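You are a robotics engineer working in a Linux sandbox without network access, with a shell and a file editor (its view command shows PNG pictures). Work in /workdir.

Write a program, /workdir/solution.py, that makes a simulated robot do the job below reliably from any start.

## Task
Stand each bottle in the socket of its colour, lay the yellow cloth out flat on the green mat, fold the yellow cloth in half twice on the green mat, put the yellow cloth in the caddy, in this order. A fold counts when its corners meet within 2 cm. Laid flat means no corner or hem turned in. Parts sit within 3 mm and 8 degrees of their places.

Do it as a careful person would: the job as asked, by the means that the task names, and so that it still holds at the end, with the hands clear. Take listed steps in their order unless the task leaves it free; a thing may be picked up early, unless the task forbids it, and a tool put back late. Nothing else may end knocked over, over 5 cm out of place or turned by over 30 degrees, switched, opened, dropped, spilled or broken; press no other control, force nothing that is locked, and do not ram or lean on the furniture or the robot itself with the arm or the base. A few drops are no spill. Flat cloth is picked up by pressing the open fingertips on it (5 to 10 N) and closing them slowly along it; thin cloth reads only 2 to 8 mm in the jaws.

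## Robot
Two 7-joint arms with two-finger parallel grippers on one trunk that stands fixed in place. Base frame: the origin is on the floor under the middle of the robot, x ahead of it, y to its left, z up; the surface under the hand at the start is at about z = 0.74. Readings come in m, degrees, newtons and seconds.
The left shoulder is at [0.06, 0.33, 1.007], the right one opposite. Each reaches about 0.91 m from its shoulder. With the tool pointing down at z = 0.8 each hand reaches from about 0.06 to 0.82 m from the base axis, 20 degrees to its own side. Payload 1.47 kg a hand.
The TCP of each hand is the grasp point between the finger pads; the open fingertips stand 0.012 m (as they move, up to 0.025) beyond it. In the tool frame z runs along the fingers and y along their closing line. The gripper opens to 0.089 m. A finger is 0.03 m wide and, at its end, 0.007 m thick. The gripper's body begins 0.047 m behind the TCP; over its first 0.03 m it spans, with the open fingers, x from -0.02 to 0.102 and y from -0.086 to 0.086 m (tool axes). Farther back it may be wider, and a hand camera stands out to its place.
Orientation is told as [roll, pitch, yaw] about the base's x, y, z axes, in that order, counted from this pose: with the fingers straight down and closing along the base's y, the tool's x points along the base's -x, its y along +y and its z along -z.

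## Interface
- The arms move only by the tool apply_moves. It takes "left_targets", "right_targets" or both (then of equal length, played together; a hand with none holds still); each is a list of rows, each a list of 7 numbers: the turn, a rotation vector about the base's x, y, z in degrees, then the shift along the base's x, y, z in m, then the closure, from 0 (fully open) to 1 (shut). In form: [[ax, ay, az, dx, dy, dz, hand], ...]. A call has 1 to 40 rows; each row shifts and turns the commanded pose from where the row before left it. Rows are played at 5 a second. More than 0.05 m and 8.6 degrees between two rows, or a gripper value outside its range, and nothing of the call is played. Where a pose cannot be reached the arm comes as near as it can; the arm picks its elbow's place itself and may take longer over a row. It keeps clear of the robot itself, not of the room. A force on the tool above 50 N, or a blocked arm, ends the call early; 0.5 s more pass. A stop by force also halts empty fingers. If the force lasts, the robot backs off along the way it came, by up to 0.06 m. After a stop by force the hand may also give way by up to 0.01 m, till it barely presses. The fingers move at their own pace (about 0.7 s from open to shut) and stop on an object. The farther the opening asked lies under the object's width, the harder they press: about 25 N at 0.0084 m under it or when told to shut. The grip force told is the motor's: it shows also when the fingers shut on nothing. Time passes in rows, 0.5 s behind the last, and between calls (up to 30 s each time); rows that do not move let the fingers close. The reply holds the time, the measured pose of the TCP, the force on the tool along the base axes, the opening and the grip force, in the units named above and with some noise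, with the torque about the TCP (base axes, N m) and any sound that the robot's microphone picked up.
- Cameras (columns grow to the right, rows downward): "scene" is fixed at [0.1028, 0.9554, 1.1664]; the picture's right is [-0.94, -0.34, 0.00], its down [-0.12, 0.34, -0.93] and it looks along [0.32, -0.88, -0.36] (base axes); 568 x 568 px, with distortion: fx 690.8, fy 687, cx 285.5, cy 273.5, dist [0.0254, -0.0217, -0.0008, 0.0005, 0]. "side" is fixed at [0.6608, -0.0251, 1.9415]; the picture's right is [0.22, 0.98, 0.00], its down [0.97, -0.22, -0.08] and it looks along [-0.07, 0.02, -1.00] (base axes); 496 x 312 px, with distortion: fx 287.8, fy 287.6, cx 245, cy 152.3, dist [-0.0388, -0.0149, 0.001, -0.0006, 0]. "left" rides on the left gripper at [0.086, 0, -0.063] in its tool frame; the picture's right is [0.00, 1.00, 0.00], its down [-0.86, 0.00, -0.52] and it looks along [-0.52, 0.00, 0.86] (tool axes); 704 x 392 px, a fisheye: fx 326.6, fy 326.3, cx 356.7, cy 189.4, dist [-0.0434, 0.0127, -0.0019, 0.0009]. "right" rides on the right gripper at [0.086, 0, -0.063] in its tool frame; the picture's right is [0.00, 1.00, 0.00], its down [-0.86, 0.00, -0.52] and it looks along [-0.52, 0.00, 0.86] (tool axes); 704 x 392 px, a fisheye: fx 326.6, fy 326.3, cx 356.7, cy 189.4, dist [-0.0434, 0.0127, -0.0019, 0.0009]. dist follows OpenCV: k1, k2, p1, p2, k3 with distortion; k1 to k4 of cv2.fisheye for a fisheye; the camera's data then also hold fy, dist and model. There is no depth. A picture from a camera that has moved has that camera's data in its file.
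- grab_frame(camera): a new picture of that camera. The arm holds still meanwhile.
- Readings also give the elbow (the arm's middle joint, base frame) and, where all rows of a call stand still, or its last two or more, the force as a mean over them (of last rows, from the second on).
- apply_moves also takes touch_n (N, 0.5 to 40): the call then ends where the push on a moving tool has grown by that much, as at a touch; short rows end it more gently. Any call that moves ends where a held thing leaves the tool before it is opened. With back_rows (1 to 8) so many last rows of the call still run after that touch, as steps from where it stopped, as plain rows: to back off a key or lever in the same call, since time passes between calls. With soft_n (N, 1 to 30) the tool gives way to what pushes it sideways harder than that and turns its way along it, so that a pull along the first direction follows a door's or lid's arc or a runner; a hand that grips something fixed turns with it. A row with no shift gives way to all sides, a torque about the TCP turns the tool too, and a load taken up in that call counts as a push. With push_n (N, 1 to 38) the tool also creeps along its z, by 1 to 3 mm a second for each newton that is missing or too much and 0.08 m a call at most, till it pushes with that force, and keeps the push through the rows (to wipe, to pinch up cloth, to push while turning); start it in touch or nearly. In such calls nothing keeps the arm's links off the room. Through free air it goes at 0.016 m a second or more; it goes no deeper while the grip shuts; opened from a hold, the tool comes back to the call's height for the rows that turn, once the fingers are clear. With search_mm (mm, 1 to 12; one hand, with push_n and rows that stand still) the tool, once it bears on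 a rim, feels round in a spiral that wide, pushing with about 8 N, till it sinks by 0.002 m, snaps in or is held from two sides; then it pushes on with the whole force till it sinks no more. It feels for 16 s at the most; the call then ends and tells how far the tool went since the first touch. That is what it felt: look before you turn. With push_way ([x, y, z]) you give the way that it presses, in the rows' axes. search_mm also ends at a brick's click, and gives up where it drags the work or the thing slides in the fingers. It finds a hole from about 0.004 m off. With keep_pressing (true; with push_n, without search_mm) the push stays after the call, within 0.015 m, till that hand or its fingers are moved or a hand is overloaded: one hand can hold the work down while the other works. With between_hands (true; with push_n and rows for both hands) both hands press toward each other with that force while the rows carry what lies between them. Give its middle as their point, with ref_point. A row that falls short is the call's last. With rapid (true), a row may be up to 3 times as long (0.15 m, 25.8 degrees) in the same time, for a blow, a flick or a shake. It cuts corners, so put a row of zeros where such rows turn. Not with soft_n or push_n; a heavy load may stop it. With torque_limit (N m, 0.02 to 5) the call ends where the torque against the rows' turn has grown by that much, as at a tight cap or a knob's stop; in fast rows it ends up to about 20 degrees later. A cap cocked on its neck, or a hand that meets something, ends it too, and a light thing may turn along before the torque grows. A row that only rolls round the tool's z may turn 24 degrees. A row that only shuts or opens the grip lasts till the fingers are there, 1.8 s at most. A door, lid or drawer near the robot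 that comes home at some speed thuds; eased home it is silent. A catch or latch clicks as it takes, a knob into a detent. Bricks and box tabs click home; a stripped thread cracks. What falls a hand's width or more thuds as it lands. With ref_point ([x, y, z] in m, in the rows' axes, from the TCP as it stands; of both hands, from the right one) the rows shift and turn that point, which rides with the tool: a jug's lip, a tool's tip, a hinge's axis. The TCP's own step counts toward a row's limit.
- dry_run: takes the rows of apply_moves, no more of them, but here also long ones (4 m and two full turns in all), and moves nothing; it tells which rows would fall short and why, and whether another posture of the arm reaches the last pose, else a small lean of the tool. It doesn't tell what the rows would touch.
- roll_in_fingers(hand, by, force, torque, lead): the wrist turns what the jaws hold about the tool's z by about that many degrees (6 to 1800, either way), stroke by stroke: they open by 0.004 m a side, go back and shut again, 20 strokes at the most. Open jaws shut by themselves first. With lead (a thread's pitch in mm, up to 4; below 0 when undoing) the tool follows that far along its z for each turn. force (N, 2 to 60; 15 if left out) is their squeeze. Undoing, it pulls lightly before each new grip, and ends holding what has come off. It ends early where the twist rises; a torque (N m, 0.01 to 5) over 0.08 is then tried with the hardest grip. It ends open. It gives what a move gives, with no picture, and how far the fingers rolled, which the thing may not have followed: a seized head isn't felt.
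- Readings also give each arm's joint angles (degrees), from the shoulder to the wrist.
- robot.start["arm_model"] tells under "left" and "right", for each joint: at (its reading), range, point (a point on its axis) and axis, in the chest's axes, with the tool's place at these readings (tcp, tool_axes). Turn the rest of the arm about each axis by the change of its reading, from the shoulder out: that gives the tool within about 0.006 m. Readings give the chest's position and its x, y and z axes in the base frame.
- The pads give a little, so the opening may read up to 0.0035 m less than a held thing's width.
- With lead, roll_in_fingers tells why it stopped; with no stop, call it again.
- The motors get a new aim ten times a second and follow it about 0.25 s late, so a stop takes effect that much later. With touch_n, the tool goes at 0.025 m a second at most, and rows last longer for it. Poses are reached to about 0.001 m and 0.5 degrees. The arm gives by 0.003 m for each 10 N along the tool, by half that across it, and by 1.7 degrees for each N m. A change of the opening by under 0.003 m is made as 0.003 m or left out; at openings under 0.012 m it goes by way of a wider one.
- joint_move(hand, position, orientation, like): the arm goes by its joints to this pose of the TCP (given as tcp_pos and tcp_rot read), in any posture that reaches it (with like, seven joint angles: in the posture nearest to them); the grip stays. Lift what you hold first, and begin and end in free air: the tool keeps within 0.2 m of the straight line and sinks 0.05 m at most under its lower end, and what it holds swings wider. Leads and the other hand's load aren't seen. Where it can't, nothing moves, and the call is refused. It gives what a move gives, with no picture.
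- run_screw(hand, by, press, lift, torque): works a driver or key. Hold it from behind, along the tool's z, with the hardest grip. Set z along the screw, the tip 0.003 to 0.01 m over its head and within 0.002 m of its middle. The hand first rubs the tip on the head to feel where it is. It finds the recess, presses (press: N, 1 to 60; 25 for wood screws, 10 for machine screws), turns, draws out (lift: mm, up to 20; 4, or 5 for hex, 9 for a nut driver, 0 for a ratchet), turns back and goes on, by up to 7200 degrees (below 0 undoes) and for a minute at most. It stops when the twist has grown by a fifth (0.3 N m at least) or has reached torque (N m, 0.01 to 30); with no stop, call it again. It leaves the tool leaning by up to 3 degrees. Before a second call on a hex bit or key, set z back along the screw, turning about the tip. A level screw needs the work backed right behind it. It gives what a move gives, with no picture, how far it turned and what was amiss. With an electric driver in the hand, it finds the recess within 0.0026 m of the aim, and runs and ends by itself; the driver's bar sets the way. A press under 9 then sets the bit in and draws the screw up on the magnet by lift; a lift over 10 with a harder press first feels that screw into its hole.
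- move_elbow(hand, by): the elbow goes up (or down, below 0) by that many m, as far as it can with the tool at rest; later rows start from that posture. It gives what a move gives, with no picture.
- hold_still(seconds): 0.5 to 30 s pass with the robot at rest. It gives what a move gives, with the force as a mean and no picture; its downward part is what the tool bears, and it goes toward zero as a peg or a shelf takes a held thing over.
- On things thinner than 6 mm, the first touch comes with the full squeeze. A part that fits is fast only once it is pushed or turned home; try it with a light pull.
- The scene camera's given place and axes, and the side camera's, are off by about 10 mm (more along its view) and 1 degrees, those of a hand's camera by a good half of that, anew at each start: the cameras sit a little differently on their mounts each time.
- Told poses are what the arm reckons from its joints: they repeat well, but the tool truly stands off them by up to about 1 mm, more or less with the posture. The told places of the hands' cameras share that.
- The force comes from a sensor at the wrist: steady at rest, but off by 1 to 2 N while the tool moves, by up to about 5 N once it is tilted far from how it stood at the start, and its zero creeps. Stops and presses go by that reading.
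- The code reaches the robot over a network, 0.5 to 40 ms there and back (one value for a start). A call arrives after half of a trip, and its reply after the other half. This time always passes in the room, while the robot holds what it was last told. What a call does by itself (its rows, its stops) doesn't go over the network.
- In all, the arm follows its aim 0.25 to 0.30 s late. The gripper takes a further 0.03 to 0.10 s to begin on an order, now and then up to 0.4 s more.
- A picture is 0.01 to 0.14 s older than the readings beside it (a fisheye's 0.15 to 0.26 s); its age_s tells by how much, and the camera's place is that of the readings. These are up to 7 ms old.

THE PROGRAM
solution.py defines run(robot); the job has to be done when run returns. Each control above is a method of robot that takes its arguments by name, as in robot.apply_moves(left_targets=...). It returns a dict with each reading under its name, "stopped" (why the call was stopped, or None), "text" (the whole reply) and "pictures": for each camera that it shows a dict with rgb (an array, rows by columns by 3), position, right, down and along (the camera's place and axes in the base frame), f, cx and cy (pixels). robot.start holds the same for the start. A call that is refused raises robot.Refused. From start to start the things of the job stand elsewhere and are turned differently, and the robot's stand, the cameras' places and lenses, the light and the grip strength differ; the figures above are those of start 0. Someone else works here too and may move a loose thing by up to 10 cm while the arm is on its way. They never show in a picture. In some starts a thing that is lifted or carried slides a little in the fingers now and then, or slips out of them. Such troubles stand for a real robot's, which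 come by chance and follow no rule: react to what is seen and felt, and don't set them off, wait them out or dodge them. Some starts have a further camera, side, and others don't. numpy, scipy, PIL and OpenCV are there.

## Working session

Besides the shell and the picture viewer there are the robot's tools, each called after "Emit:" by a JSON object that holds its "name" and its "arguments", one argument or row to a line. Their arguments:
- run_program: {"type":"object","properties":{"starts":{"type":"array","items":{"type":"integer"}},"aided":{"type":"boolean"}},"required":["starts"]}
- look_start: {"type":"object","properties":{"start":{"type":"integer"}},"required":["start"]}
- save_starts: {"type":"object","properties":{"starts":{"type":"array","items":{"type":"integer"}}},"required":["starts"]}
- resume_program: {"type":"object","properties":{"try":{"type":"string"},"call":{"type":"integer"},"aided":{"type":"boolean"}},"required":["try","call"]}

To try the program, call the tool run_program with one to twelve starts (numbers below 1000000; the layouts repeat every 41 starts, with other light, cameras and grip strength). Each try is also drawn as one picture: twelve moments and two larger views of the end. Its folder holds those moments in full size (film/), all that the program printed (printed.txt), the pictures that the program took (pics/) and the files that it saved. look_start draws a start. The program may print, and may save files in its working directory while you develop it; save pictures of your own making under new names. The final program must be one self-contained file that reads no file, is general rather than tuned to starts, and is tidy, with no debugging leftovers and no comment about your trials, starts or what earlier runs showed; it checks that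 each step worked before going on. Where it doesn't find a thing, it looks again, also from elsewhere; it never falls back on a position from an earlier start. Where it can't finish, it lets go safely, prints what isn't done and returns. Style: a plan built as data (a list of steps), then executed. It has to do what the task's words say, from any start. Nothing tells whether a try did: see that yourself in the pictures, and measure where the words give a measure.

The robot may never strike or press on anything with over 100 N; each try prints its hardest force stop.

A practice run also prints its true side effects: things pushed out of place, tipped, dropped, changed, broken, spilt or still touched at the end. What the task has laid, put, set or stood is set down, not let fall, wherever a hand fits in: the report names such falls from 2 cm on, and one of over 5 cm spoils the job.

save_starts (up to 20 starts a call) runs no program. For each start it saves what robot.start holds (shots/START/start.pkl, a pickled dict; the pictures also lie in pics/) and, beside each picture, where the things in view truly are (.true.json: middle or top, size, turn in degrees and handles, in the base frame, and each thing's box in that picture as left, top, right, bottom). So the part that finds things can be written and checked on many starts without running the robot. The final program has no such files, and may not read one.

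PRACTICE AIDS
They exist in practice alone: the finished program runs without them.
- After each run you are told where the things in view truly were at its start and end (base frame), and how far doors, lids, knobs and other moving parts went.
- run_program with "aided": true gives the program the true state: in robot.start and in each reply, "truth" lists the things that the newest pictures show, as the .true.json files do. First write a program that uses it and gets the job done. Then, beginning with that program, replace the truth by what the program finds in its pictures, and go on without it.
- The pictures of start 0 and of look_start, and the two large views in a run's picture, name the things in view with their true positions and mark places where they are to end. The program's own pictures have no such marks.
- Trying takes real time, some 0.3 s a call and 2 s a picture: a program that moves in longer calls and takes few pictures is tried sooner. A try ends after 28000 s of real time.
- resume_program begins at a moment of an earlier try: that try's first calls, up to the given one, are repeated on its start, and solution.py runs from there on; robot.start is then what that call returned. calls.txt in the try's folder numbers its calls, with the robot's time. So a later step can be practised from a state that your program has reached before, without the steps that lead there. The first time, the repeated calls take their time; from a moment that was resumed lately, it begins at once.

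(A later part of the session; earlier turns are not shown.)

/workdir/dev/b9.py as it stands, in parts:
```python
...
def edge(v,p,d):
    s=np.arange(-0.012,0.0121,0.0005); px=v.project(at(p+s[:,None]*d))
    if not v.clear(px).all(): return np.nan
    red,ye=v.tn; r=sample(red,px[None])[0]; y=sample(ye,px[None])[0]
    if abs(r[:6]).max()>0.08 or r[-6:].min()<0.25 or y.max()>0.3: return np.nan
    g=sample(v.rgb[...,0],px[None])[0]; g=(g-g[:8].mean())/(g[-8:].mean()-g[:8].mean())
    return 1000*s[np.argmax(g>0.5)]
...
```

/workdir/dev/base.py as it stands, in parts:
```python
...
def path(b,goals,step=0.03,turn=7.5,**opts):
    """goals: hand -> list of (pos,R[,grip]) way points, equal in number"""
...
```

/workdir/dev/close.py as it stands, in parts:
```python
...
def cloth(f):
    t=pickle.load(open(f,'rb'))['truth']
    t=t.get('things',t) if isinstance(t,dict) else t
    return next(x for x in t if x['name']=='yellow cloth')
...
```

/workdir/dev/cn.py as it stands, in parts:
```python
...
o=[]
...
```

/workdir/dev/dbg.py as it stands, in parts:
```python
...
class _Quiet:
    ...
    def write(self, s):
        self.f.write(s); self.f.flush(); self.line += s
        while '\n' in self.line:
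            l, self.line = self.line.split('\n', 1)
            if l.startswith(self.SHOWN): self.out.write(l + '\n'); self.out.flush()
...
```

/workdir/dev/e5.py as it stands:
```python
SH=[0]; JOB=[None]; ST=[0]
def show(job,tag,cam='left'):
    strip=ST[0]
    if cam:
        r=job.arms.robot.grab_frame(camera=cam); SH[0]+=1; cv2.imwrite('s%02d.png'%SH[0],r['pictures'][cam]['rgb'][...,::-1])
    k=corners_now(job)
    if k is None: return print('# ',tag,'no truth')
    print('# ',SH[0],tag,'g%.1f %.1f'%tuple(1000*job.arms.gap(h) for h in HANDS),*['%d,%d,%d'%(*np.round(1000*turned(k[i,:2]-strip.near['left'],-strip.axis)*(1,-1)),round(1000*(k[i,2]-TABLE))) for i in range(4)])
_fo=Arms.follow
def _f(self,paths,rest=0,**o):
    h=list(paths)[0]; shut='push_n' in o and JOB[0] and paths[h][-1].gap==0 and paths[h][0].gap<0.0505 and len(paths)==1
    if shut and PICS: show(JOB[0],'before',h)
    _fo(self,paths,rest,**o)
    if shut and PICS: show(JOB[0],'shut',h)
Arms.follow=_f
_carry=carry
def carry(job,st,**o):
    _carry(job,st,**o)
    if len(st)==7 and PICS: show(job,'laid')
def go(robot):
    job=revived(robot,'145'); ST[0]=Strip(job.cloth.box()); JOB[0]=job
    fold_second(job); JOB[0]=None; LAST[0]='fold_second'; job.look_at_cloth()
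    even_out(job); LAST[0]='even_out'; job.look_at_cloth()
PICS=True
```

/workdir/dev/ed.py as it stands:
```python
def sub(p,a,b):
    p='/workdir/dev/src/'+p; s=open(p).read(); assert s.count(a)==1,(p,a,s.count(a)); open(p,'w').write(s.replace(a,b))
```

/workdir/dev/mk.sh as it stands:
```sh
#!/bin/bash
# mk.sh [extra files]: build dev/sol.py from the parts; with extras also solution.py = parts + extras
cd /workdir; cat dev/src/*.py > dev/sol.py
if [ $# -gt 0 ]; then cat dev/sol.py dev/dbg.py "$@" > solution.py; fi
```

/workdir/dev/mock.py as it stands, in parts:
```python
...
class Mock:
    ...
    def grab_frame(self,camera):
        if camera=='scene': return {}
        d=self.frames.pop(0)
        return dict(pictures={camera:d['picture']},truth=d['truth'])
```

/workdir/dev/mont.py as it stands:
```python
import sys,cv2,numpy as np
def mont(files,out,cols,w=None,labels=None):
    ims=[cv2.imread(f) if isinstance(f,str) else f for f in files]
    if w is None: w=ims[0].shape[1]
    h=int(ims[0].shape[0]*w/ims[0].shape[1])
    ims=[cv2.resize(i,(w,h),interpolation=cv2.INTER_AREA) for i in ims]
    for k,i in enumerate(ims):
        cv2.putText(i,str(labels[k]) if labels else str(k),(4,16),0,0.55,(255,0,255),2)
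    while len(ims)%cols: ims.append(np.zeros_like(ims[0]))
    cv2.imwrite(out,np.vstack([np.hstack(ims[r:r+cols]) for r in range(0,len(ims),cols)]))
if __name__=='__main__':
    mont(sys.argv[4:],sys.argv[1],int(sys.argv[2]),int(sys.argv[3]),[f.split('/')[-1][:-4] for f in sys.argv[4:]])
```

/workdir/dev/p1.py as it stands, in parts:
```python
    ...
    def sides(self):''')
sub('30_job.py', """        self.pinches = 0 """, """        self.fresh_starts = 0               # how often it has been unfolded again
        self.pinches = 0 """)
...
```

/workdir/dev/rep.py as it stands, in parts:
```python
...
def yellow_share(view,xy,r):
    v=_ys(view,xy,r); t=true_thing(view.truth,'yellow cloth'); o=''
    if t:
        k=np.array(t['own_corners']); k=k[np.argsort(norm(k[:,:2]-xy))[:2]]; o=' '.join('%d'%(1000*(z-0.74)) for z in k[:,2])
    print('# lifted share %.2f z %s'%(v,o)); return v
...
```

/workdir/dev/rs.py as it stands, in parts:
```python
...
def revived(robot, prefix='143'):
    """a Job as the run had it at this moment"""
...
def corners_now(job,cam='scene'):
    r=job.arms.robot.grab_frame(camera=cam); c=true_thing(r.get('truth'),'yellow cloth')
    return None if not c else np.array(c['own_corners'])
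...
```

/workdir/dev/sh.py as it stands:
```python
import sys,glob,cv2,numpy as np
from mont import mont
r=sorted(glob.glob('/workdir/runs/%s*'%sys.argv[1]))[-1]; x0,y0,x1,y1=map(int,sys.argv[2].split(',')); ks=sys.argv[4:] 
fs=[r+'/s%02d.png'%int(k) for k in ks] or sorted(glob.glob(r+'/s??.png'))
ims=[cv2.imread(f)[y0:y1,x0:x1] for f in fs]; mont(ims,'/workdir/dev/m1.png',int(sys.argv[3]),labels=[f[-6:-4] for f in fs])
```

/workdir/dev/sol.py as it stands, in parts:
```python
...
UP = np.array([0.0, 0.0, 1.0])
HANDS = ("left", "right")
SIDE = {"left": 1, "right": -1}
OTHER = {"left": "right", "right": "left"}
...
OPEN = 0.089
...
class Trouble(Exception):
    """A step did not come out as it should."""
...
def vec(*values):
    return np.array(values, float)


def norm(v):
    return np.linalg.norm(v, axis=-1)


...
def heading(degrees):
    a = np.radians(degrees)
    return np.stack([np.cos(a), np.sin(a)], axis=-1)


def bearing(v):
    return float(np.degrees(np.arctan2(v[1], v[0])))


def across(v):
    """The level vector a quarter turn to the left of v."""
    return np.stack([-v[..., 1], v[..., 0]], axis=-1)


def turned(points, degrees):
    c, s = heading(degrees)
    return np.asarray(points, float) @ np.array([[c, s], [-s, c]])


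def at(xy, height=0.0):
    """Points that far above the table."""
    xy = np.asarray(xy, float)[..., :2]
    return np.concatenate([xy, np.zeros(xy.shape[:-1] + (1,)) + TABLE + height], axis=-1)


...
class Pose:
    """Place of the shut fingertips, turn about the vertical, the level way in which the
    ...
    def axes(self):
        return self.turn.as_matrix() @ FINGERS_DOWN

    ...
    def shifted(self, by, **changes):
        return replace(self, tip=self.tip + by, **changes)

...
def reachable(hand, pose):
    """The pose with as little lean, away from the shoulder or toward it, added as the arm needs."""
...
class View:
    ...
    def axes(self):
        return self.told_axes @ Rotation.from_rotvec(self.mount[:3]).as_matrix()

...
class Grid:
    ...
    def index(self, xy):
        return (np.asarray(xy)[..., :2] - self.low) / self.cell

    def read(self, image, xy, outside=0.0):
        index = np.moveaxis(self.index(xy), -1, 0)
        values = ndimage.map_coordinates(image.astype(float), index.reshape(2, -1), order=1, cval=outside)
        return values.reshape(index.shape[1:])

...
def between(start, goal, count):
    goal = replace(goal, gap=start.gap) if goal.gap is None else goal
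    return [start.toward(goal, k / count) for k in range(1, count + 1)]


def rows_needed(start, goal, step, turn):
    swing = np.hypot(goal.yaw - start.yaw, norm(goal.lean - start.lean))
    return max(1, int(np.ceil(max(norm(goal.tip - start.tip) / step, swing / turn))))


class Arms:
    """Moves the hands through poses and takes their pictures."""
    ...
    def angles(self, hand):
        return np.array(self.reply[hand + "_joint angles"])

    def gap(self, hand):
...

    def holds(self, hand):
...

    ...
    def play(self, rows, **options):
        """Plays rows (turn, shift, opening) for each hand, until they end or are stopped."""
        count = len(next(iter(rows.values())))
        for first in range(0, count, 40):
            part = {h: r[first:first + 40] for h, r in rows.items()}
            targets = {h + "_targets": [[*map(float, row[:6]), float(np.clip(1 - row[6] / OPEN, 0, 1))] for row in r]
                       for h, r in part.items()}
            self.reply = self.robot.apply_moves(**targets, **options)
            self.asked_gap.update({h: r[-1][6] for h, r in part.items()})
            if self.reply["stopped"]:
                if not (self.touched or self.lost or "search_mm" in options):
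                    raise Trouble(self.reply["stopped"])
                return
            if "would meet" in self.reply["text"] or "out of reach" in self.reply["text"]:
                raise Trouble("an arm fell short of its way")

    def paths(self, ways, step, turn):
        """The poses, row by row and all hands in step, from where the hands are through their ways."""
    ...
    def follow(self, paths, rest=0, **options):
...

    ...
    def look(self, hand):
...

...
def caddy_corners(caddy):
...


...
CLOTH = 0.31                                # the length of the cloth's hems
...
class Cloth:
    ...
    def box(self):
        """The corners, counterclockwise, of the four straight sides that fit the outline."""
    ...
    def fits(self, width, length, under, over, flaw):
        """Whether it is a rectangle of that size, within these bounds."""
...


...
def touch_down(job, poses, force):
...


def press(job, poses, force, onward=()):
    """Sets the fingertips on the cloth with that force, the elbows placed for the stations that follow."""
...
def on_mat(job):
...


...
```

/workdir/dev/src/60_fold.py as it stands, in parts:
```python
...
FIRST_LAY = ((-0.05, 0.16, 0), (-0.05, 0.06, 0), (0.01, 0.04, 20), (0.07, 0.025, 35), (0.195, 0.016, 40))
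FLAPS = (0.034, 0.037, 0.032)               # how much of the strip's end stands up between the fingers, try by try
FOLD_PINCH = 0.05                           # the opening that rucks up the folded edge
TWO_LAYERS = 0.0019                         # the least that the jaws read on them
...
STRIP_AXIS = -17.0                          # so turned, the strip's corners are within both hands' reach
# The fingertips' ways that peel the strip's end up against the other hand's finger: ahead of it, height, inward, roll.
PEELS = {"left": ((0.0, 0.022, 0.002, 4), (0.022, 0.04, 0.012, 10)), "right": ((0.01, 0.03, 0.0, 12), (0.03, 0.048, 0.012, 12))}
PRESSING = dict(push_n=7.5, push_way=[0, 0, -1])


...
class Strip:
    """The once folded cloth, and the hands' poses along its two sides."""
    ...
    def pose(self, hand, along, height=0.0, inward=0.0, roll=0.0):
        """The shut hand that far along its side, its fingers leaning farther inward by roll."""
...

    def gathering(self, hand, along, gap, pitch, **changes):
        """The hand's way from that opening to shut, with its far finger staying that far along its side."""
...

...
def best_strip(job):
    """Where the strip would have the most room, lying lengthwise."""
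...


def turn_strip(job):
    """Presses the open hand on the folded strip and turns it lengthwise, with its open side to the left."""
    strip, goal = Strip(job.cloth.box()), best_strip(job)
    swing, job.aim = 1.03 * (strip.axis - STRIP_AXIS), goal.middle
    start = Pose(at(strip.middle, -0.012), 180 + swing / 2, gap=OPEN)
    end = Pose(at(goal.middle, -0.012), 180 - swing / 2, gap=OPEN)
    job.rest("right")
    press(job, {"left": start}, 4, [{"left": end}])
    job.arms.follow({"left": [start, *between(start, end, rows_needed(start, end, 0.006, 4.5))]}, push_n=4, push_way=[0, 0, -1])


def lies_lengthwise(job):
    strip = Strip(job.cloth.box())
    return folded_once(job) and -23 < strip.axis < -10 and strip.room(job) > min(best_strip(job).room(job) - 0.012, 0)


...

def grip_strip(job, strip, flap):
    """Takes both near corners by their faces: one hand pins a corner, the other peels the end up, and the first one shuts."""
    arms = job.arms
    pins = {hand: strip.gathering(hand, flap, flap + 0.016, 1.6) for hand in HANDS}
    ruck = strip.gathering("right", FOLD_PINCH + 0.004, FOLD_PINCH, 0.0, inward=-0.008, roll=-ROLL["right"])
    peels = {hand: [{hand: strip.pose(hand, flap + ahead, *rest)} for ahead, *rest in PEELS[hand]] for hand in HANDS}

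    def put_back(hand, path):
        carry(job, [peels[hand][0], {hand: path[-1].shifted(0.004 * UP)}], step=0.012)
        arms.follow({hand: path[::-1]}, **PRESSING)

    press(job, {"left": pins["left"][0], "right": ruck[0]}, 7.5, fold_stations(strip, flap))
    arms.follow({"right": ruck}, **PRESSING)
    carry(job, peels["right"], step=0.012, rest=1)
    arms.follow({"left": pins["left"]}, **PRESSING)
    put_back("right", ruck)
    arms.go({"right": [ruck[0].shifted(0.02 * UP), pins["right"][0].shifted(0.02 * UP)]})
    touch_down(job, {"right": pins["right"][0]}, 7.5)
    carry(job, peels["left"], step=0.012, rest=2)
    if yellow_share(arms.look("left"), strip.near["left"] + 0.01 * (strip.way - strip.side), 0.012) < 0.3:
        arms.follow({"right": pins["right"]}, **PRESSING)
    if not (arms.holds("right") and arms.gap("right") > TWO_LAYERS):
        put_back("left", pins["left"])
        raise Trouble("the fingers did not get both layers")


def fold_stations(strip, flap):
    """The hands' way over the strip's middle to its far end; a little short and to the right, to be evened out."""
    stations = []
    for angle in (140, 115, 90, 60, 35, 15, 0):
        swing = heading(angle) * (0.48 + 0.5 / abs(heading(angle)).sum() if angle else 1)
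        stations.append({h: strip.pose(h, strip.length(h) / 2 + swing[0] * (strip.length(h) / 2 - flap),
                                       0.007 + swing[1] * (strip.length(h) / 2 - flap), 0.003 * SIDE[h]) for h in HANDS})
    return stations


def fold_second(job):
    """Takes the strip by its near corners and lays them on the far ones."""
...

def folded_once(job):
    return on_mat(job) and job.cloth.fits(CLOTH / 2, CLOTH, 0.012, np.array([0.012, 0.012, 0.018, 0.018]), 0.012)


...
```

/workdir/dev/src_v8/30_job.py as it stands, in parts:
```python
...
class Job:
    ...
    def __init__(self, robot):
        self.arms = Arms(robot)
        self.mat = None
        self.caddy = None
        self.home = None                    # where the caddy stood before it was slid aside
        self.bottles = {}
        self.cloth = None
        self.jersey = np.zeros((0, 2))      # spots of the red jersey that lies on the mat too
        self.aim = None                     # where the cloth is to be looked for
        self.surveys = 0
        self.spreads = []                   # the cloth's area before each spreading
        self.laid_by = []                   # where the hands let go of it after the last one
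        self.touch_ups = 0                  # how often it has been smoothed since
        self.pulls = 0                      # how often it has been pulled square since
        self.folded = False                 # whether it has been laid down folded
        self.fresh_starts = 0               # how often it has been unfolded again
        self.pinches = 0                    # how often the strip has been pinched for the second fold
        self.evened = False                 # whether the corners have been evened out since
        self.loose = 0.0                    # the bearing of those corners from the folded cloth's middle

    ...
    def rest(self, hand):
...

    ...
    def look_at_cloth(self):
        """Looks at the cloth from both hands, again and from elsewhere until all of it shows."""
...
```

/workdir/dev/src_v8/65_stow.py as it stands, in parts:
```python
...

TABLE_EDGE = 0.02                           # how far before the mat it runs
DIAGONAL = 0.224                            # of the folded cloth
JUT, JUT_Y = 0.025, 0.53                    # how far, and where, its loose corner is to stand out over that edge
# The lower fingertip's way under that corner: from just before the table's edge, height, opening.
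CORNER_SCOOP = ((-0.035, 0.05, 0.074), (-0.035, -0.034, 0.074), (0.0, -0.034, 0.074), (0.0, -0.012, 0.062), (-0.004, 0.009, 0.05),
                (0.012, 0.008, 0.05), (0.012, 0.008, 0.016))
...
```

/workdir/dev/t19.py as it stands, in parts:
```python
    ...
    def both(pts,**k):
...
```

Emit:
{"name": "resume_program", "arguments": {
  "try": "145_start158",
  "call": 343,
  "aided": true
}}

```text
start 158: the program ran to its end; ended at 719 s after 75 calls; force stops 0; side effects: none; picture: runs/151_start158/film.png
truly, at the start (base frame, m): bike wash bottle middle [0.368, -0.117, 0.803], turned -110.0 degrees; wet lube bottle middle [0.36, -0.039, 0.799], turned -97.0 degrees; chain cleaner bottle middle [0.37, 0.035, 0.798], turned -84.0 degrees; dry lube bottle middle [0.472, 0.037, 0.799], turned -70.0 degrees; frame polish bottle middle [0.465, -0.035, 0.794], turned -70.0 degrees; tyre sealant bottle middle [0.474, -0.115, 0.801], turned -70.0 degrees; yellow cloth middle [0.516, 0.353, 0.758], its own corners [[0.553, 0.235, 0.741], [0.516, 0.354, 0.741], [0.395, 0.453, 0.741], [0.624, 0.364, 0.741]], 32% lying open; green mat top [0.56, 0.125, 0.74], turned -90.0 degrees; caddy top [0.425, -0.041, 0.744], turned -90.0 degrees; folded red jersey middle [0.455, -0.375, 0.771], turned -89.0 degrees; folded red jersey middle [0.465, -0.371, 0.75], turned -91.0 degrees; care caddy middle [0.46, -0.075, 0.755], turned -90.0 degrees
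truly, at the end (base frame, m): bike wash bottle middle [0.57, 0.043, 0.803], turned -110.0 degrees; wet lube bottle middle [0.57, -0.032, 0.799], turned -97.0 degrees; chain cleaner bottle middle [0.57, -0.11, 0.798], turned -84.0 degrees; dry lube bottle middle [0.57, -0.194, 0.799], turned -70.0 degrees; frame polish bottle middle [0.476, -0.194, 0.794], turned -70.0 degrees; tyre sealant bottle middle [0.376, -0.195, 0.801], turned -70.0 degrees; yellow cloth middle [0.574, 0.313, 0.745], its own corners [[0.674, 0.356, 0.743], [0.662, 0.353, 0.742], [0.661, 0.355, 0.742], [0.656, 0.366, 0.765]], 28% lying open; green mat top [0.56, 0.125, 0.74], turned -90.0 degrees; caddy top [0.425, -0.041, 0.744], turned -90.0 degrees; new bearing middle [0.588, 0.613, 0.762], turned -90.0 degrees; scrap tin middle [0.675, 0.575, 0.754], turned -90.0 degrees; care caddy middle [0.46, -0.075, 0.755], turned -90.0 degrees; red junior jersey middle [0.773, 0.349, 0.772], its own corners (two of the hem, then the upper outer ends) [[0.694, 0.345, 0.741], [0.766, 0.353, 0.741], [0.822, 0.251, 0.741], [0.718, 0.426, 0.741]], the middle of its top edge [0.857, 0.327, 0.745], 21% lying open; short black stem middle [0.78, 0.623, 0.778], turned 0.0 degrees
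#  1 before g50.4 50.4 4,-1,3 314,5,4 314,4,3 2,1,1
# pinched 6.5 from 50
#  2 shut g50.8 6.5 0,9,2 312,11,4 312,11,3 -2,11,1
#  3 before g50.8 4.0 0,13,7 313,11,4 312,11,3 -2,16,1
# pinched 6.7 from 50
#  4 shut g6.7 4.0 12,20,27 312,11,5 312,11,3 8,33,6
# lifted share 0.00 z 55 45
#  5 before g2.9 50.4 48,21,55 312,11,5 311,11,3 35,46,45
# pinched 3.2 from 50
#  6 shut g2.9 3.2 48,21,55 310,15,5 309,15,3 35,45,45
#  7 laid g2.9 1.9 313,30,25 308,19,8 308,17,3 274,40,20
# look 3 fold_second A0.27 box 155 158 161 173 f10 s5 c1018 |0.27 z 1 3 2 28 D46 13,6 4,2 2,4 -19,-12 t668
# look 5 even_out A0.29 box 155 162 173 174 f13 s3 c459 |0.28 z 3 2 2 25 D30 11,2 0,-5 -1,-3 -10,6 t718
```

```bash
cd /workdir/dev; python3 sh.py 151_start158 130,120,580,392 4
```

```text
(no output)
```

View /workdir/dev/m1.png

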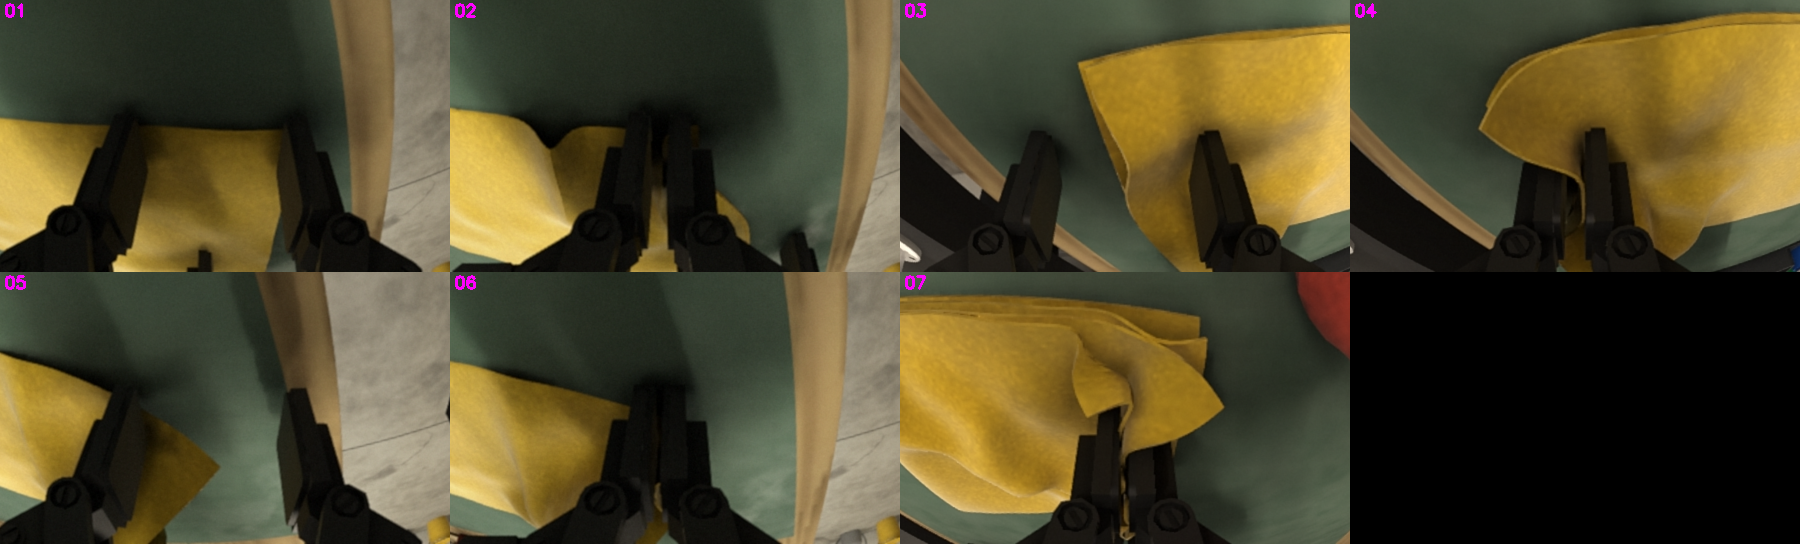

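```bash
cd /workdir/dev; cp src_v8/60_fold.py src/60_fold.py; python3 - <<'EOF'
import re
s=open('src/60_fold.py').read()
a=s.index('def grip_strip'); b=s.index('def fold_stations')
s=s[:a]+'''def grip_strip(job, strip, flap):
    """Takes both near corners by their faces. In turns, one hand peels the end up against the other's far finger, which then shuts:
    the right hand rucks up the folded edge, the left gets the upper layer, the right both layers, and at last the left both."""
    arms = job.arms
    pins = {hand: strip.gathering(hand, flap, flap + 0.016, 1.6) for hand in HANDS}
    skim = strip.gathering("left", flap, flap + 0.016, -5.0)
    ruck = strip.gathering("right", FOLD_PINCH + 0.004, FOLD_PINCH, 0.0, inward=-0.004, roll=0.0)

    def hand_over(hand, path, taking, peel):
        """The hand peels, the other one shuts along its way, and the first one lays its corner back and opens."""
        stations = [{hand: strip.pose(hand, flap + ahead, *rest)} for ahead, *rest in peel]
        carry(job, stations, step=0.012, rest=1)
        arms.follow({OTHER[hand]: taking}, **PRESSING)
        carry(job, [stations[0], {hand: path[-1].shifted(0.004 * UP)}], step=0.012)

    def open_to_pin(hand, path):
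        arms.follow({hand: path[::-1]}, **PRESSING)
        arms.go({hand: [path[0].shifted(0.015 * UP), pins[hand][0].shifted(0.015 * UP)]})
        touch_down(job, {hand: pins[hand][0]}, 7.5)

    press(job, {"left": skim[0], "right": ruck[0]}, 7.5, fold_stations(strip, flap))
    arms.follow({"right": ruck}, **PRESSING)
    hand_over("right", ruck, skim, RUCK_PEEL)
    open_to_pin("right", ruck)
    hand_over("left", skim, pins["right"], PEEL)
    open_to_pin("left", skim)
    hand_over("right", pins["right"], pins["left"], PEEL)


'''+s[b:]
s=s.replace('''PRESSING =''','''# The fingertips' ways that peel the strip's end up against the other hand's finger: ahead of it, height, inward, roll.
RUCK_PEEL = ((0.02, 0.03, 0.006, 18), (0.045, 0.06, 0.028, 18))
PEEL = ((0.0, 0.03, 0.005, 9), (0.035, 0.055, 0.028, 16))
PRESSING =''',1)
open('src/60_fold.py','w').write(s)
EOF
./mk.sh dev/rep.py dev/rs.py dev/e5.py
```

```text
(no output)
```

Emit:
{"name": "resume_program", "arguments": {
  "try": "145_start158",
  "call": 343,
  "aided": true
}}

```text
start 158: the program ran to its end; ended at 732 s after 84 calls; force stops 0; side effects: none; picture: runs/152_start158/film.png
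truly, at the start (base frame, m): bike wash bottle middle [0.368, -0.117, 0.803], turned -110.0 degrees; wet lube bottle middle [0.36, -0.039, 0.799], turned -97.0 degrees; chain cleaner bottle middle [0.37, 0.035, 0.798], turned -84.0 degrees; dry lube bottle middle [0.472, 0.037, 0.799], turned -70.0 degrees; frame polish bottle middle [0.465, -0.035, 0.794], turned -70.0 degrees; tyre sealant bottle middle [0.474, -0.115, 0.801], turned -70.0 degrees; yellow cloth middle [0.516, 0.353, 0.758], its own corners [[0.553, 0.235, 0.741], [0.516, 0.354, 0.741], [0.395, 0.453, 0.741], [0.624, 0.364, 0.741]], 32% lying open; green mat top [0.56, 0.125, 0.74], turned -90.0 degrees; caddy top [0.425, -0.041, 0.744], turned -90.0 degrees; folded red jersey middle [0.455, -0.375, 0.771], turned -89.0 degrees; folded red jersey middle [0.465, -0.371, 0.75], turned -91.0 degrees; care caddy middle [0.46, -0.075, 0.755], turned -90.0 degrees
truly, at the end (base frame, m): bike wash bottle middle [0.57, 0.043, 0.803], turned -110.0 degrees; wet lube bottle middle [0.57, -0.032, 0.799], turned -97.0 degrees; chain cleaner bottle middle [0.57, -0.11, 0.798], turned -84.0 degrees; dry lube bottle middle [0.57, -0.194, 0.799], turned -70.0 degrees; frame polish bottle middle [0.476, -0.194, 0.794], turned -70.0 degrees; tyre sealant bottle middle [0.376, -0.195, 0.801], turned -70.0 degrees; yellow cloth middle [0.568, 0.308, 0.745], its own corners [[0.663, 0.354, 0.748], [0.658, 0.358, 0.743], [0.657, 0.361, 0.742], [0.646, 0.37, 0.759]], 27% lying open; green mat top [0.56, 0.125, 0.74], turned -90.0 degrees; caddy top [0.425, -0.041, 0.744], turned -90.0 degrees; new bearing middle [0.588, 0.613, 0.762], turned -90.0 degrees; scrap tin middle [0.675, 0.575, 0.754], turned -90.0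 degrees; care caddy middle [0.46, -0.075, 0.755], turned -90.0 degrees; red junior jersey middle [0.773, 0.349, 0.772], its own corners (two of the hem, then the upper outer ends) [[0.694, 0.345, 0.741], [0.766, 0.353, 0.741], [0.822, 0.251, 0.741], [0.718, 0.426, 0.741]], the middle of its top edge [0.857, 0.327, 0.745], 21% lying open; short black stem middle [0.78, 0.623, 0.778], turned 0.0 degrees
#  1 before g50.4 49.6 6,-1,8 314,5,4 314,4,3 3,1,1
# pinched 6.5 from 50
#  2 shut g50.4 6.5 14,7,19 313,9,4 313,7,3 3,6,1
#  3 before g50.4 4.0 10,6,13 313,9,4 313,7,3 6,11,4
# pinched 4.8 from 50
#  4 shut g4.8 4.0 37,5,14 314,9,4 313,7,3 33,24,2
#  5 before g2.9 51.2 69,31,61 314,9,4 313,7,3 68,51,53
# pinched 2.9 from 50
#  6 shut g2.9 2.9 69,31,61 314,9,4 313,7,3 68,51,53
#  7 before g51.2 2.9 14,10,10 314,9,4 313,7,3 24,24,1
# pinched 2.9 from 50
#  8 shut g2.9 2.9 34,6,13 314,9,4 313,7,3 34,25,2
#  9 laid g2.9 2.9 285,12,16 318,8,6 317,7,4 284,30,4
# look 2 fold_second A0.27 box 158 158 160 161 f6 s1 c356 |0.26 z 21 7 4 17 D37 4,1 9,5 7,7 -21,-13 t682
# look 4 even_out A0.28 box 157 158 164 170 f14 s11 c146 |0.27 z 8 3 2 19 D26 9,-4 3,-2 1,1 -12,6 t732
```

```bash
cd /workdir/dev; python3 sh.py 152_start158 130,120,580,392 3
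```

```text
(no output)
```

View /workdir/dev/m1.png

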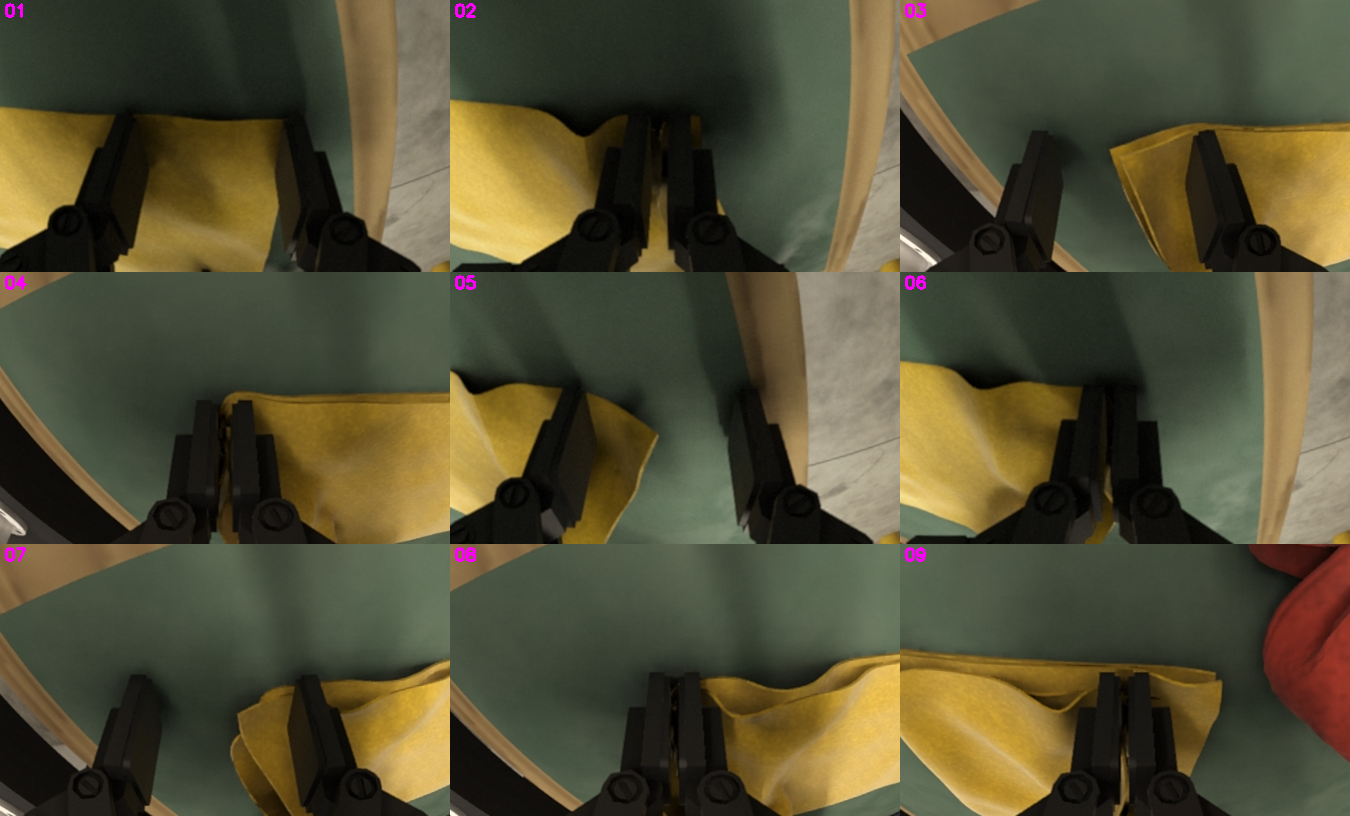

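```bash
cd /workdir/dev; cp src_v8/60_fold.py src/60_fold.py; python3 - <<'EOF'
s=open('src/60_fold.py').read()
a=s.index('def turn_strip'); b=s.index('def lies_lengthwise')
s=s[:a]+'''def slide(job, middle, spots, swing, force):
    """Presses the open left hand on the folded cloth and slides it through these spots, turning it on the first leg."""
    yaws = 180 + 0.515 * swing * vec(-1, *[1] * len(spots))
    way = [reachable("left", Pose(at(xy, -0.012), yaw, gap=OPEN)) for xy, yaw in zip((middle, *spots), yaws)]
    job.aim = spots[-1]
    job.rest("right")
    press(job, {"left": way[0]}, force, [{"left": pose} for pose in way[1:]])
    path = [pose for a, b in zip(way, way[1:]) for pose in between(a, b, rows_needed(a, b, 0.008, 4.5))]
    job.arms.follow({"left": [way[0], *path]}, push_n=force, push_way=[0, 0, -1])


def curling_place(job):
    """Where the strip's corner is to jut over the table's edge."""
    return vec(job.mat[0][0] - TABLE_EDGE - JUT, max(0.16, caddy_corners(job.caddy)[:, 1].max() + 0.135))


def present_corner(job):
    """Slides the strip until the open corner that is to be taken juts over the table's edge."""
    strip = Strip(job.cloth.box())
    swing = CURL_AXIS - strip.axis
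    slide(job, strip.middle, [curling_place(job) + turned(strip.middle - strip.near["left"], swing)], swing, 4)


def corner_presented(job):
    strip = Strip(job.cloth.box())
    return is_strip(job) and (job.curled or abs(strip.axis - CURL_AXIS) < 8
                              and (abs(strip.near["left"] - curling_place(job)) < (0.004, 0.02)).all())


def curl_corner(job):
    """Bends the jutting corner of both layers up, so that it stays off the mat and a finger can get under it later."""
    arms, way, corner = job.arms, heading(CURL_AXIS - 18), Strip(job.cloth.box()).near["left"]
    hinge = corner + way * (job.mat[0][0] - TABLE_EDGE + 0.005 - corner[0]) / way[0] - 0.003 * across(way)
    poses = [jaws("right", at(hinge, 0.003), way, lean, gap, 1) for lean, gap in CURL]
    path = [pose for a, b in zip(poses, poses[1:]) for pose in between(a, b, max(rows_needed(a, b, 0.002, 5), 2))]
    job.rest("left")
    press(job, {"right": poses[0]}, 5, [{"right": pose} for pose in poses[1:]])
    arms.follow({"right": [poses[0], *path]}, push_n=5, push_way=[0, 0, -1])
    arms.go({"right": arms.pose("right").shifted(0.05 * UP)}, step=0.015)
    job.curled = True


def corner_curled(job):
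    return job.curled and is_strip(job)


def turn_strip(job):
    """Turns the strip lengthwise, with its open side to the left."""
    strip = Strip(job.cloth.box())
    slide(job, strip.middle, [best_strip(job).middle], STRIP_AXIS - strip.axis, 4)


'''+s[b:]
s=s.replace('''def folded_once(job):
    return on_mat(job) and job.cloth.fits(CLOTH / 2, CLOTH, 0.012, np.array([0.012, 0.012, 0.018, 0.018]), 0.012)
''','''def is_strip(job):
    return job.cloth.fits(CLOTH / 2, CLOTH, 0.012, vec(0.012, 0.012, 0.018, 0.018), 0.025 if job.curled else 0.014)


def folded_once(job):
    return on_mat(job) and is_strip(job)
''')
s=s.replace('''PRESSING =''','''TABLE_EDGE = 0.02                           # how far before the mat it runs
JUT = 0.025                                 # how far a corner is to stand out over it, for a finger to get under it
CURL_AXIS = 42.0                            # the strip's bearing while its corner is bent up
CURL = ((50, 0.066), (50, 0.024), (35, 0.0185), (15, 0.0155), (-4, 0.015), (-12, 0.004), (-12, 0.004), (-8, 0.03))      # lean, opening
PRESSING =''',1)
s=s.replace('''def slide(job''','''def jaws(hand, point, way, lean, gap, finger):
    """The pose that leans toward that way and has the tip of the upper (1) or the lower (-1) finger at this point."""
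    rising = vec(*np.cos(np.radians(lean)) * way, np.sin(np.radians(lean)))
    pose = Pose(point - finger * gap / 2 * rising, bearing(way) + 270 * SIDE[hand], lean * way, gap)
    return pose.shifted(0.013 * (gap / OPEN) ** 2 * pose.axes[:, 2])


def slide(job''',1)
a=s.index('def grip_strip'); b=s.index('def fold_stations')
s=s[:a]+'''def grip_strip(job, strip, flap):
    """Takes both near corners by their faces: the left hand shuts under the curled one, and peels the other one up for the right."""
    arms = job.arms
    pins = {hand: strip.gathering(hand, flap, flap + 0.016, 1.6) for hand in HANDS}
    press(job, {hand: path[0] for hand, path in pins.items()}, 7.5, fold_stations(strip, flap))
    arms.follow({"left": pins["left"]}, **PRESSING)
    peel = [{"left": strip.pose("left", flap + ahead, height, inward, 300 * height)}
            for ahead, height, inward in ((0.0, 0.03, 0.005), (0.035, 0.055, 0.028))]
    carry(job, peel, step=0.012, rest=2)
    if yellow_share(arms.look("left"), strip.near["left"] + 0.01 * (strip.way - strip.side), 0.012) < 0.3:
        arms.follow({"right": pins["right"]}, **PRESSING)
    if not (arms.holds("right") and arms.gap("right") > TWO_LAYERS):
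        carry(job, [peel[0], {"left": pins["left"][-1].shifted(0.004 * UP)}], step=0.012)
        arms.follow({"left": pins["left"][::-1]}, **PRESSING)
        raise Trouble("the fingers did not get both layers")


'''+s[b:]
s=s.replace("FLAPS = (0.034, 0.037, 0.032)","FLAPS = (0.037, 0.040, 0.034)")
open('src/60_fold.py','w').write(s)
from ed import sub
sub('30_job.py','''        self.pinches = 0 ''','''        self.curled = False                 # whether the strip's corner has been bent up
        self.pinches = 0 ''')
sub('65_stow.py','''TABLE_EDGE = 0.02                           # how far before the mat it runs
''','')
sub('65_stow.py','''JUT, JUT_Y = 0.025, 0.53                    # how far, and where, its loose corner is to stand out over that edge''','''JUT_Y = 0.53                                # where its loose corner is to stand out over the table's edge''')
EOF
cat > e6.py <<'EOF'
exec(open('/workdir/dev/e5.py').read())
def zs(job,tag,cam=None):
    if cam:
        r=job.arms.robot.grab_frame(camera=cam); SH[0]+=1; cv2.imwrite('s%02d.png'%SH[0],r['pictures'][cam]['rgb'][...,::-1])
    k=corners_now(job); p=job.arms.pose('right')
    if k is not None: print('# ',SH[0],tag,*['%d,%d,%d'%tuple(np.round(1000*(c-at((0,0))))) for c in k],job.arms.reply['right_force'],job.arms.angles('right').round())
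_f2=Arms.follow
def _f3(self,paths,rest=0,**o):
    if o.get('push_n')==5 and list(paths)==['right'] and PICS:
        P=paths['right']; n=len(P); zs(J[0],'pinned','right')
        for a,b in ((0,n//4),(n//4,n//2),(n//2,3*n//4),(3*n//4,n-1)):
            _f2(self,{'right':P[a:b+1]},rest,**o); zs(J[0],'l%d g%d'%(norm(P[b].lean),1000*P[b].gap),'right')
    else: _f2(self,paths,rest,**o)
Arms.follow=_f3; J=[0]
def go(robot):
    job=revived(robot,'145'); J[0]=job; print('# mat',job.mat[0],curling_place(job))
    for _ in range(3):
        present_corner(job); LAST[0]='fold_first'; job.look_at_cloth(); s=Strip(job.cloth.box()); print('# at',s.near['left'],s.axis); zs(job,'presented')
        if corner_presented(job): break
    curl_corner(job); zs(job,'curled'); job.look_at_cloth()
    turn_strip(job); LAST[0]='turn_strip'; job.look_at_cloth()
    if not lies_lengthwise(job): turn_strip(job); job.look_at_cloth()
    ST[0]=Strip(job.cloth.box()); JOB[0]=job
    fold_second(job); JOB[0]=None; LAST[0]='fold_second'; job.look_at_cloth()
EOF
./mk.sh dev/rep.py dev/rs.py dev/e6.py; for s in 158 161 167 160 166; do python3 cn.py 145_start$s turn_strip; done
```

```text
145_start158 turn_strip@331
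145_start161 turn_strip@289 turn_strip@483
145_start167 turn_strip@234 turn_strip@472
145_start160 turn_strip@262 turn_strip@722
145_start166 turn_strip@281 turn_strip@510
```

Emit:
{"name": "resume_program", "arguments": {
  "try": "145_start158",
  "call": 331,
  "aided": true
}}

```text
start 158: the program ran to its end; ended at 609 s after 16 calls; force stops 0; side effects: none; picture: runs/153_start158/film.png
truly, at the start (base frame, m): bike wash bottle middle [0.368, -0.117, 0.803], turned -110.0 degrees; wet lube bottle middle [0.36, -0.039, 0.799], turned -97.0 degrees; chain cleaner bottle middle [0.37, 0.035, 0.798], turned -84.0 degrees; dry lube bottle middle [0.472, 0.037, 0.799], turned -70.0 degrees; frame polish bottle middle [0.465, -0.035, 0.794], turned -70.0 degrees; tyre sealant bottle middle [0.474, -0.115, 0.801], turned -70.0 degrees; yellow cloth middle [0.516, 0.353, 0.758], its own corners [[0.553, 0.235, 0.741], [0.516, 0.354, 0.741], [0.395, 0.453, 0.741], [0.624, 0.364, 0.741]], 32% lying open; green mat top [0.56, 0.125, 0.74], turned -90.0 degrees; caddy top [0.425, -0.041, 0.744], turned -90.0 degrees; folded red jersey middle [0.455, -0.375, 0.771], turned -89.0 degrees; folded red jersey middle [0.465, -0.371, 0.75], turned -91.0 degrees; care caddy middle [0.46, -0.075, 0.755], turned -90.0 degrees
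truly, at the end (base frame, m): bike wash bottle middle [0.57, 0.043, 0.803], turned -110.0 degrees; wet lube bottle middle [0.57, -0.032, 0.799], turned -97.0 degrees; chain cleaner bottle middle [0.57, -0.11, 0.798], turned -84.0 degrees; dry lube bottle middle [0.57, -0.194, 0.799], turned -70.0 degrees; frame polish bottle middle [0.476, -0.194, 0.794], turned -70.0 degrees; tyre sealant bottle middle [0.376, -0.195, 0.801], turned -70.0 degrees; yellow cloth middle [0.417, 0.265, 0.742], its own corners [[0.251, 0.213, 0.74], [0.481, 0.423, 0.744], [0.48, 0.423, 0.743], [0.257, 0.211, 0.728]], 52% lying open; green mat top [0.56, 0.125, 0.74], turned -90.0 degrees; caddy top [0.425, -0.041, 0.744], turned -90.0 degrees; new bearing middle [0.588, 0.613, 0.762], turned -90.0 degrees; care caddy middle [0.46, -0.075, 0.755], turned -90.0 degrees; scrap tin middle [0.675, 0.575, 0.754], turned -90.0 degrees
# mat [ 0.293 -0.252] [0.248  0.2141]
# look 2 fold_first A0.53 box 157 160 315 323 f6 s7 |0.52 z 0 4 3 -12 d 1 14 xy 1 6 t602
# at [0.2448 0.2093] 42.8573188306014
#  0 presented 251,213,0 481,423,4 480,423,3 257,211,-12 [0.5, -0.5, 0.0] [-44. -20.  90. 101.   5.  64.  47.]
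# TROUBLE an arm fell short of its way  1.19]  right hand out of reach, approached as far as the arm can: row 1 (row 1: the arm would meet the robot's body; short by 0.03 m and 0.0 degrees)
```

```bash
cd /workdir/dev; python3 sh.py 153_start158 130,120,580,392 4
```

```text
Traceback (most recent call last):
  File "/workdir/dev/sh.py", line 5, in <module>
    ims=[cv2.imread(f)[y0:y1,x0:x1] for f in fs]; mont(ims,'/workdir/dev/m1.png',int(sys.argv[3]),labels=[f[-6:-4] for f in fs])
                                                  ~~~~^^^^^^^^^^^^^^^^^^^^^^^^^^^^^^^^^^^^^^^^^^^^^^^^^^^^^^^^^^^^^^^^^^^^^^^^^^
  File "/workdir/dev/mont.py", line 4, in mont
    if w is None: w=ims[0].shape[1]
                    ~~~^^^
IndexError: list index out of range
```

View /workdir/dev/m1.png

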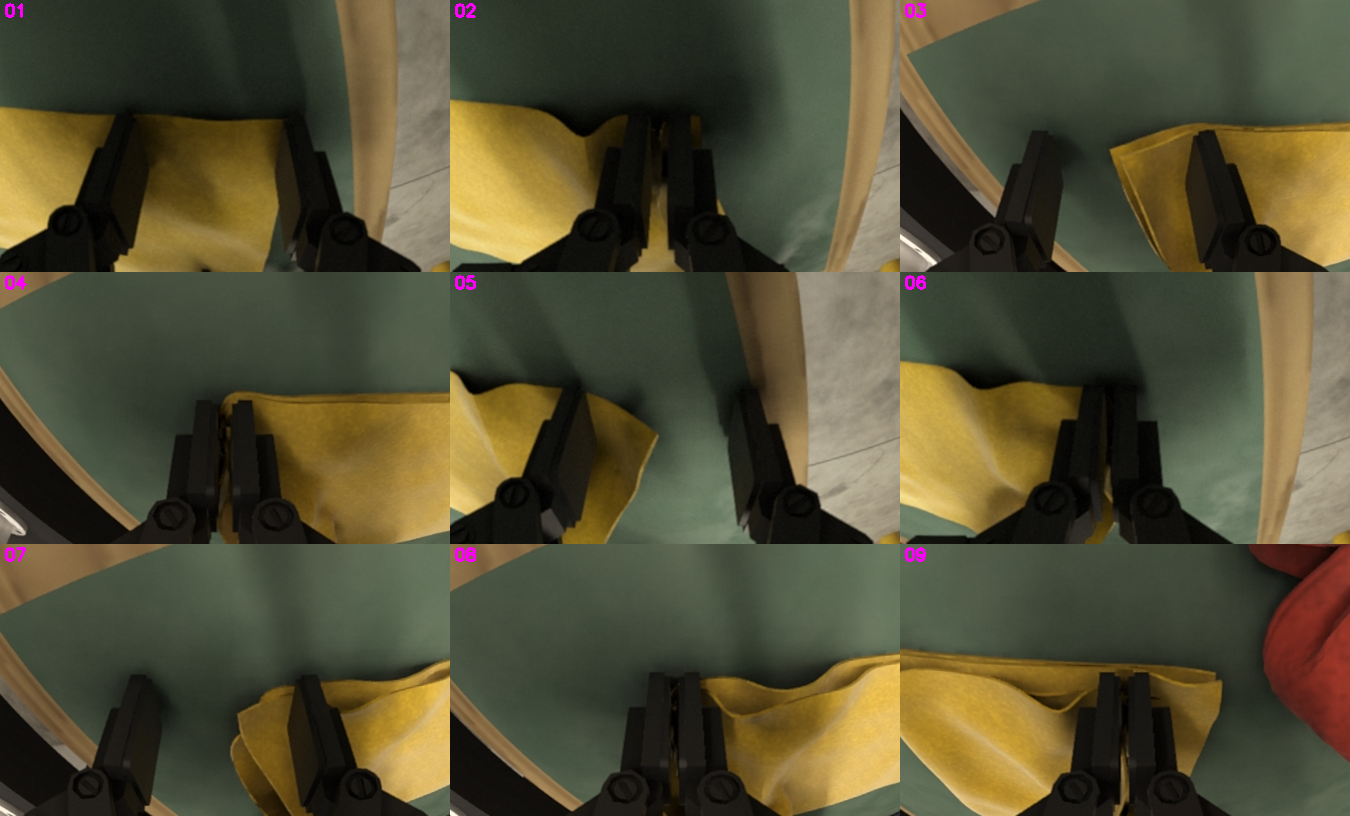

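```bash
cd /workdir/dev; tail -5 ../runs/153_start158/log.txt | cut -c1-260; cat > e7.py <<'EOF'
def go(robot):
    job=revived(robot,'145'); arms=job.arms
    def dry(h,poses):
        P=[arms.pose(h)]
        for p in poses: P+=between(P[-1],p,rows_needed(P[-1],p,0.08,20))
        rows=[[*map(float,Rotation.from_matrix(b.axes@a.axes.T).as_rotvec(degrees=True)),*map(float,b.tcp-a.tcp),float(1-b.gap/OPEN)] for a,b in zip(P,P[1:])]
        return robot.dry_run(**{h+'_targets':rows})['text']
    first=True
    for flip in (0,180):
      for x in (0.225,0.275):
        for y in (0.10,0.16,0.21):
            o=''
            for b in (0,22,45):
                for lean in (25,38,50):
                    p=jaws('right',at((x,y),0.003),heading(b),lean,0.066,1); p.yaw+=flip
                    t=dry('right',[Pose(at((0.4,y-0.05),0.15),p.yaw,gap=0.066),p.shifted(0.05*UP+vec(0.06,0,0)),p])
                    if first: print('# ',t[:400].replace('\n',' ')); first=False
                    o+=' '+('B' if 'body' in t else 'x' if 'short' in t and 'no row' not in t.lower() else '.')+('a' if 'another posture' in t and 'no other' not in t else ' ')
                o+=' |'
            print('# ',flip,x,y,o)
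    print('# ',t[:500].replace('\n',' '))
EOF
./mk.sh dev/rep.py dev/rs.py dev/e7.py
```

```text
#  0 presented 251,213,0 481,423,4 480,423,3 257,211,-12 [0.5, -0.5, 0.0] [-44. -20.  90. 101.   5.  64.  47.]
   . n3 t603.6 r1 l[0.3605, 0.4595, 0.98] y180 l[0.0, -0.0] F[-0.3, 0.0, -0.3] g88.3 b[0.47 1.25] p[0.48 1.25] 
   . n10 t608.2 r2 r[0.2649, 0.2144, 0.8844] y-246 l[46.0, 20.0] F[0.4, -0.4, -0.1] g66.0 b[-0.2   1.28] p[-0.18  1.22] 
   . n5 t609.3 r0 r[0.2649, 0.2147, 0.8845] y-246 l[46.0, 21.0] F[0.3, -0.2, 0.0] g66.0 b[-0.2   1.28] p[-0.1   1.19]  right hand out of reach, approached as far as the arm can: row 1 (row 1: the arm would meet the robot's body; short by 0.03 m and 0.0 degrees
# TROUBLE an arm fell short of its way  1.19]  right hand out of reach, approached as far as the arm can: row 1 (row 1: the arm would meet the robot's body; short by 0.03 m and 0.0 degrees)
```

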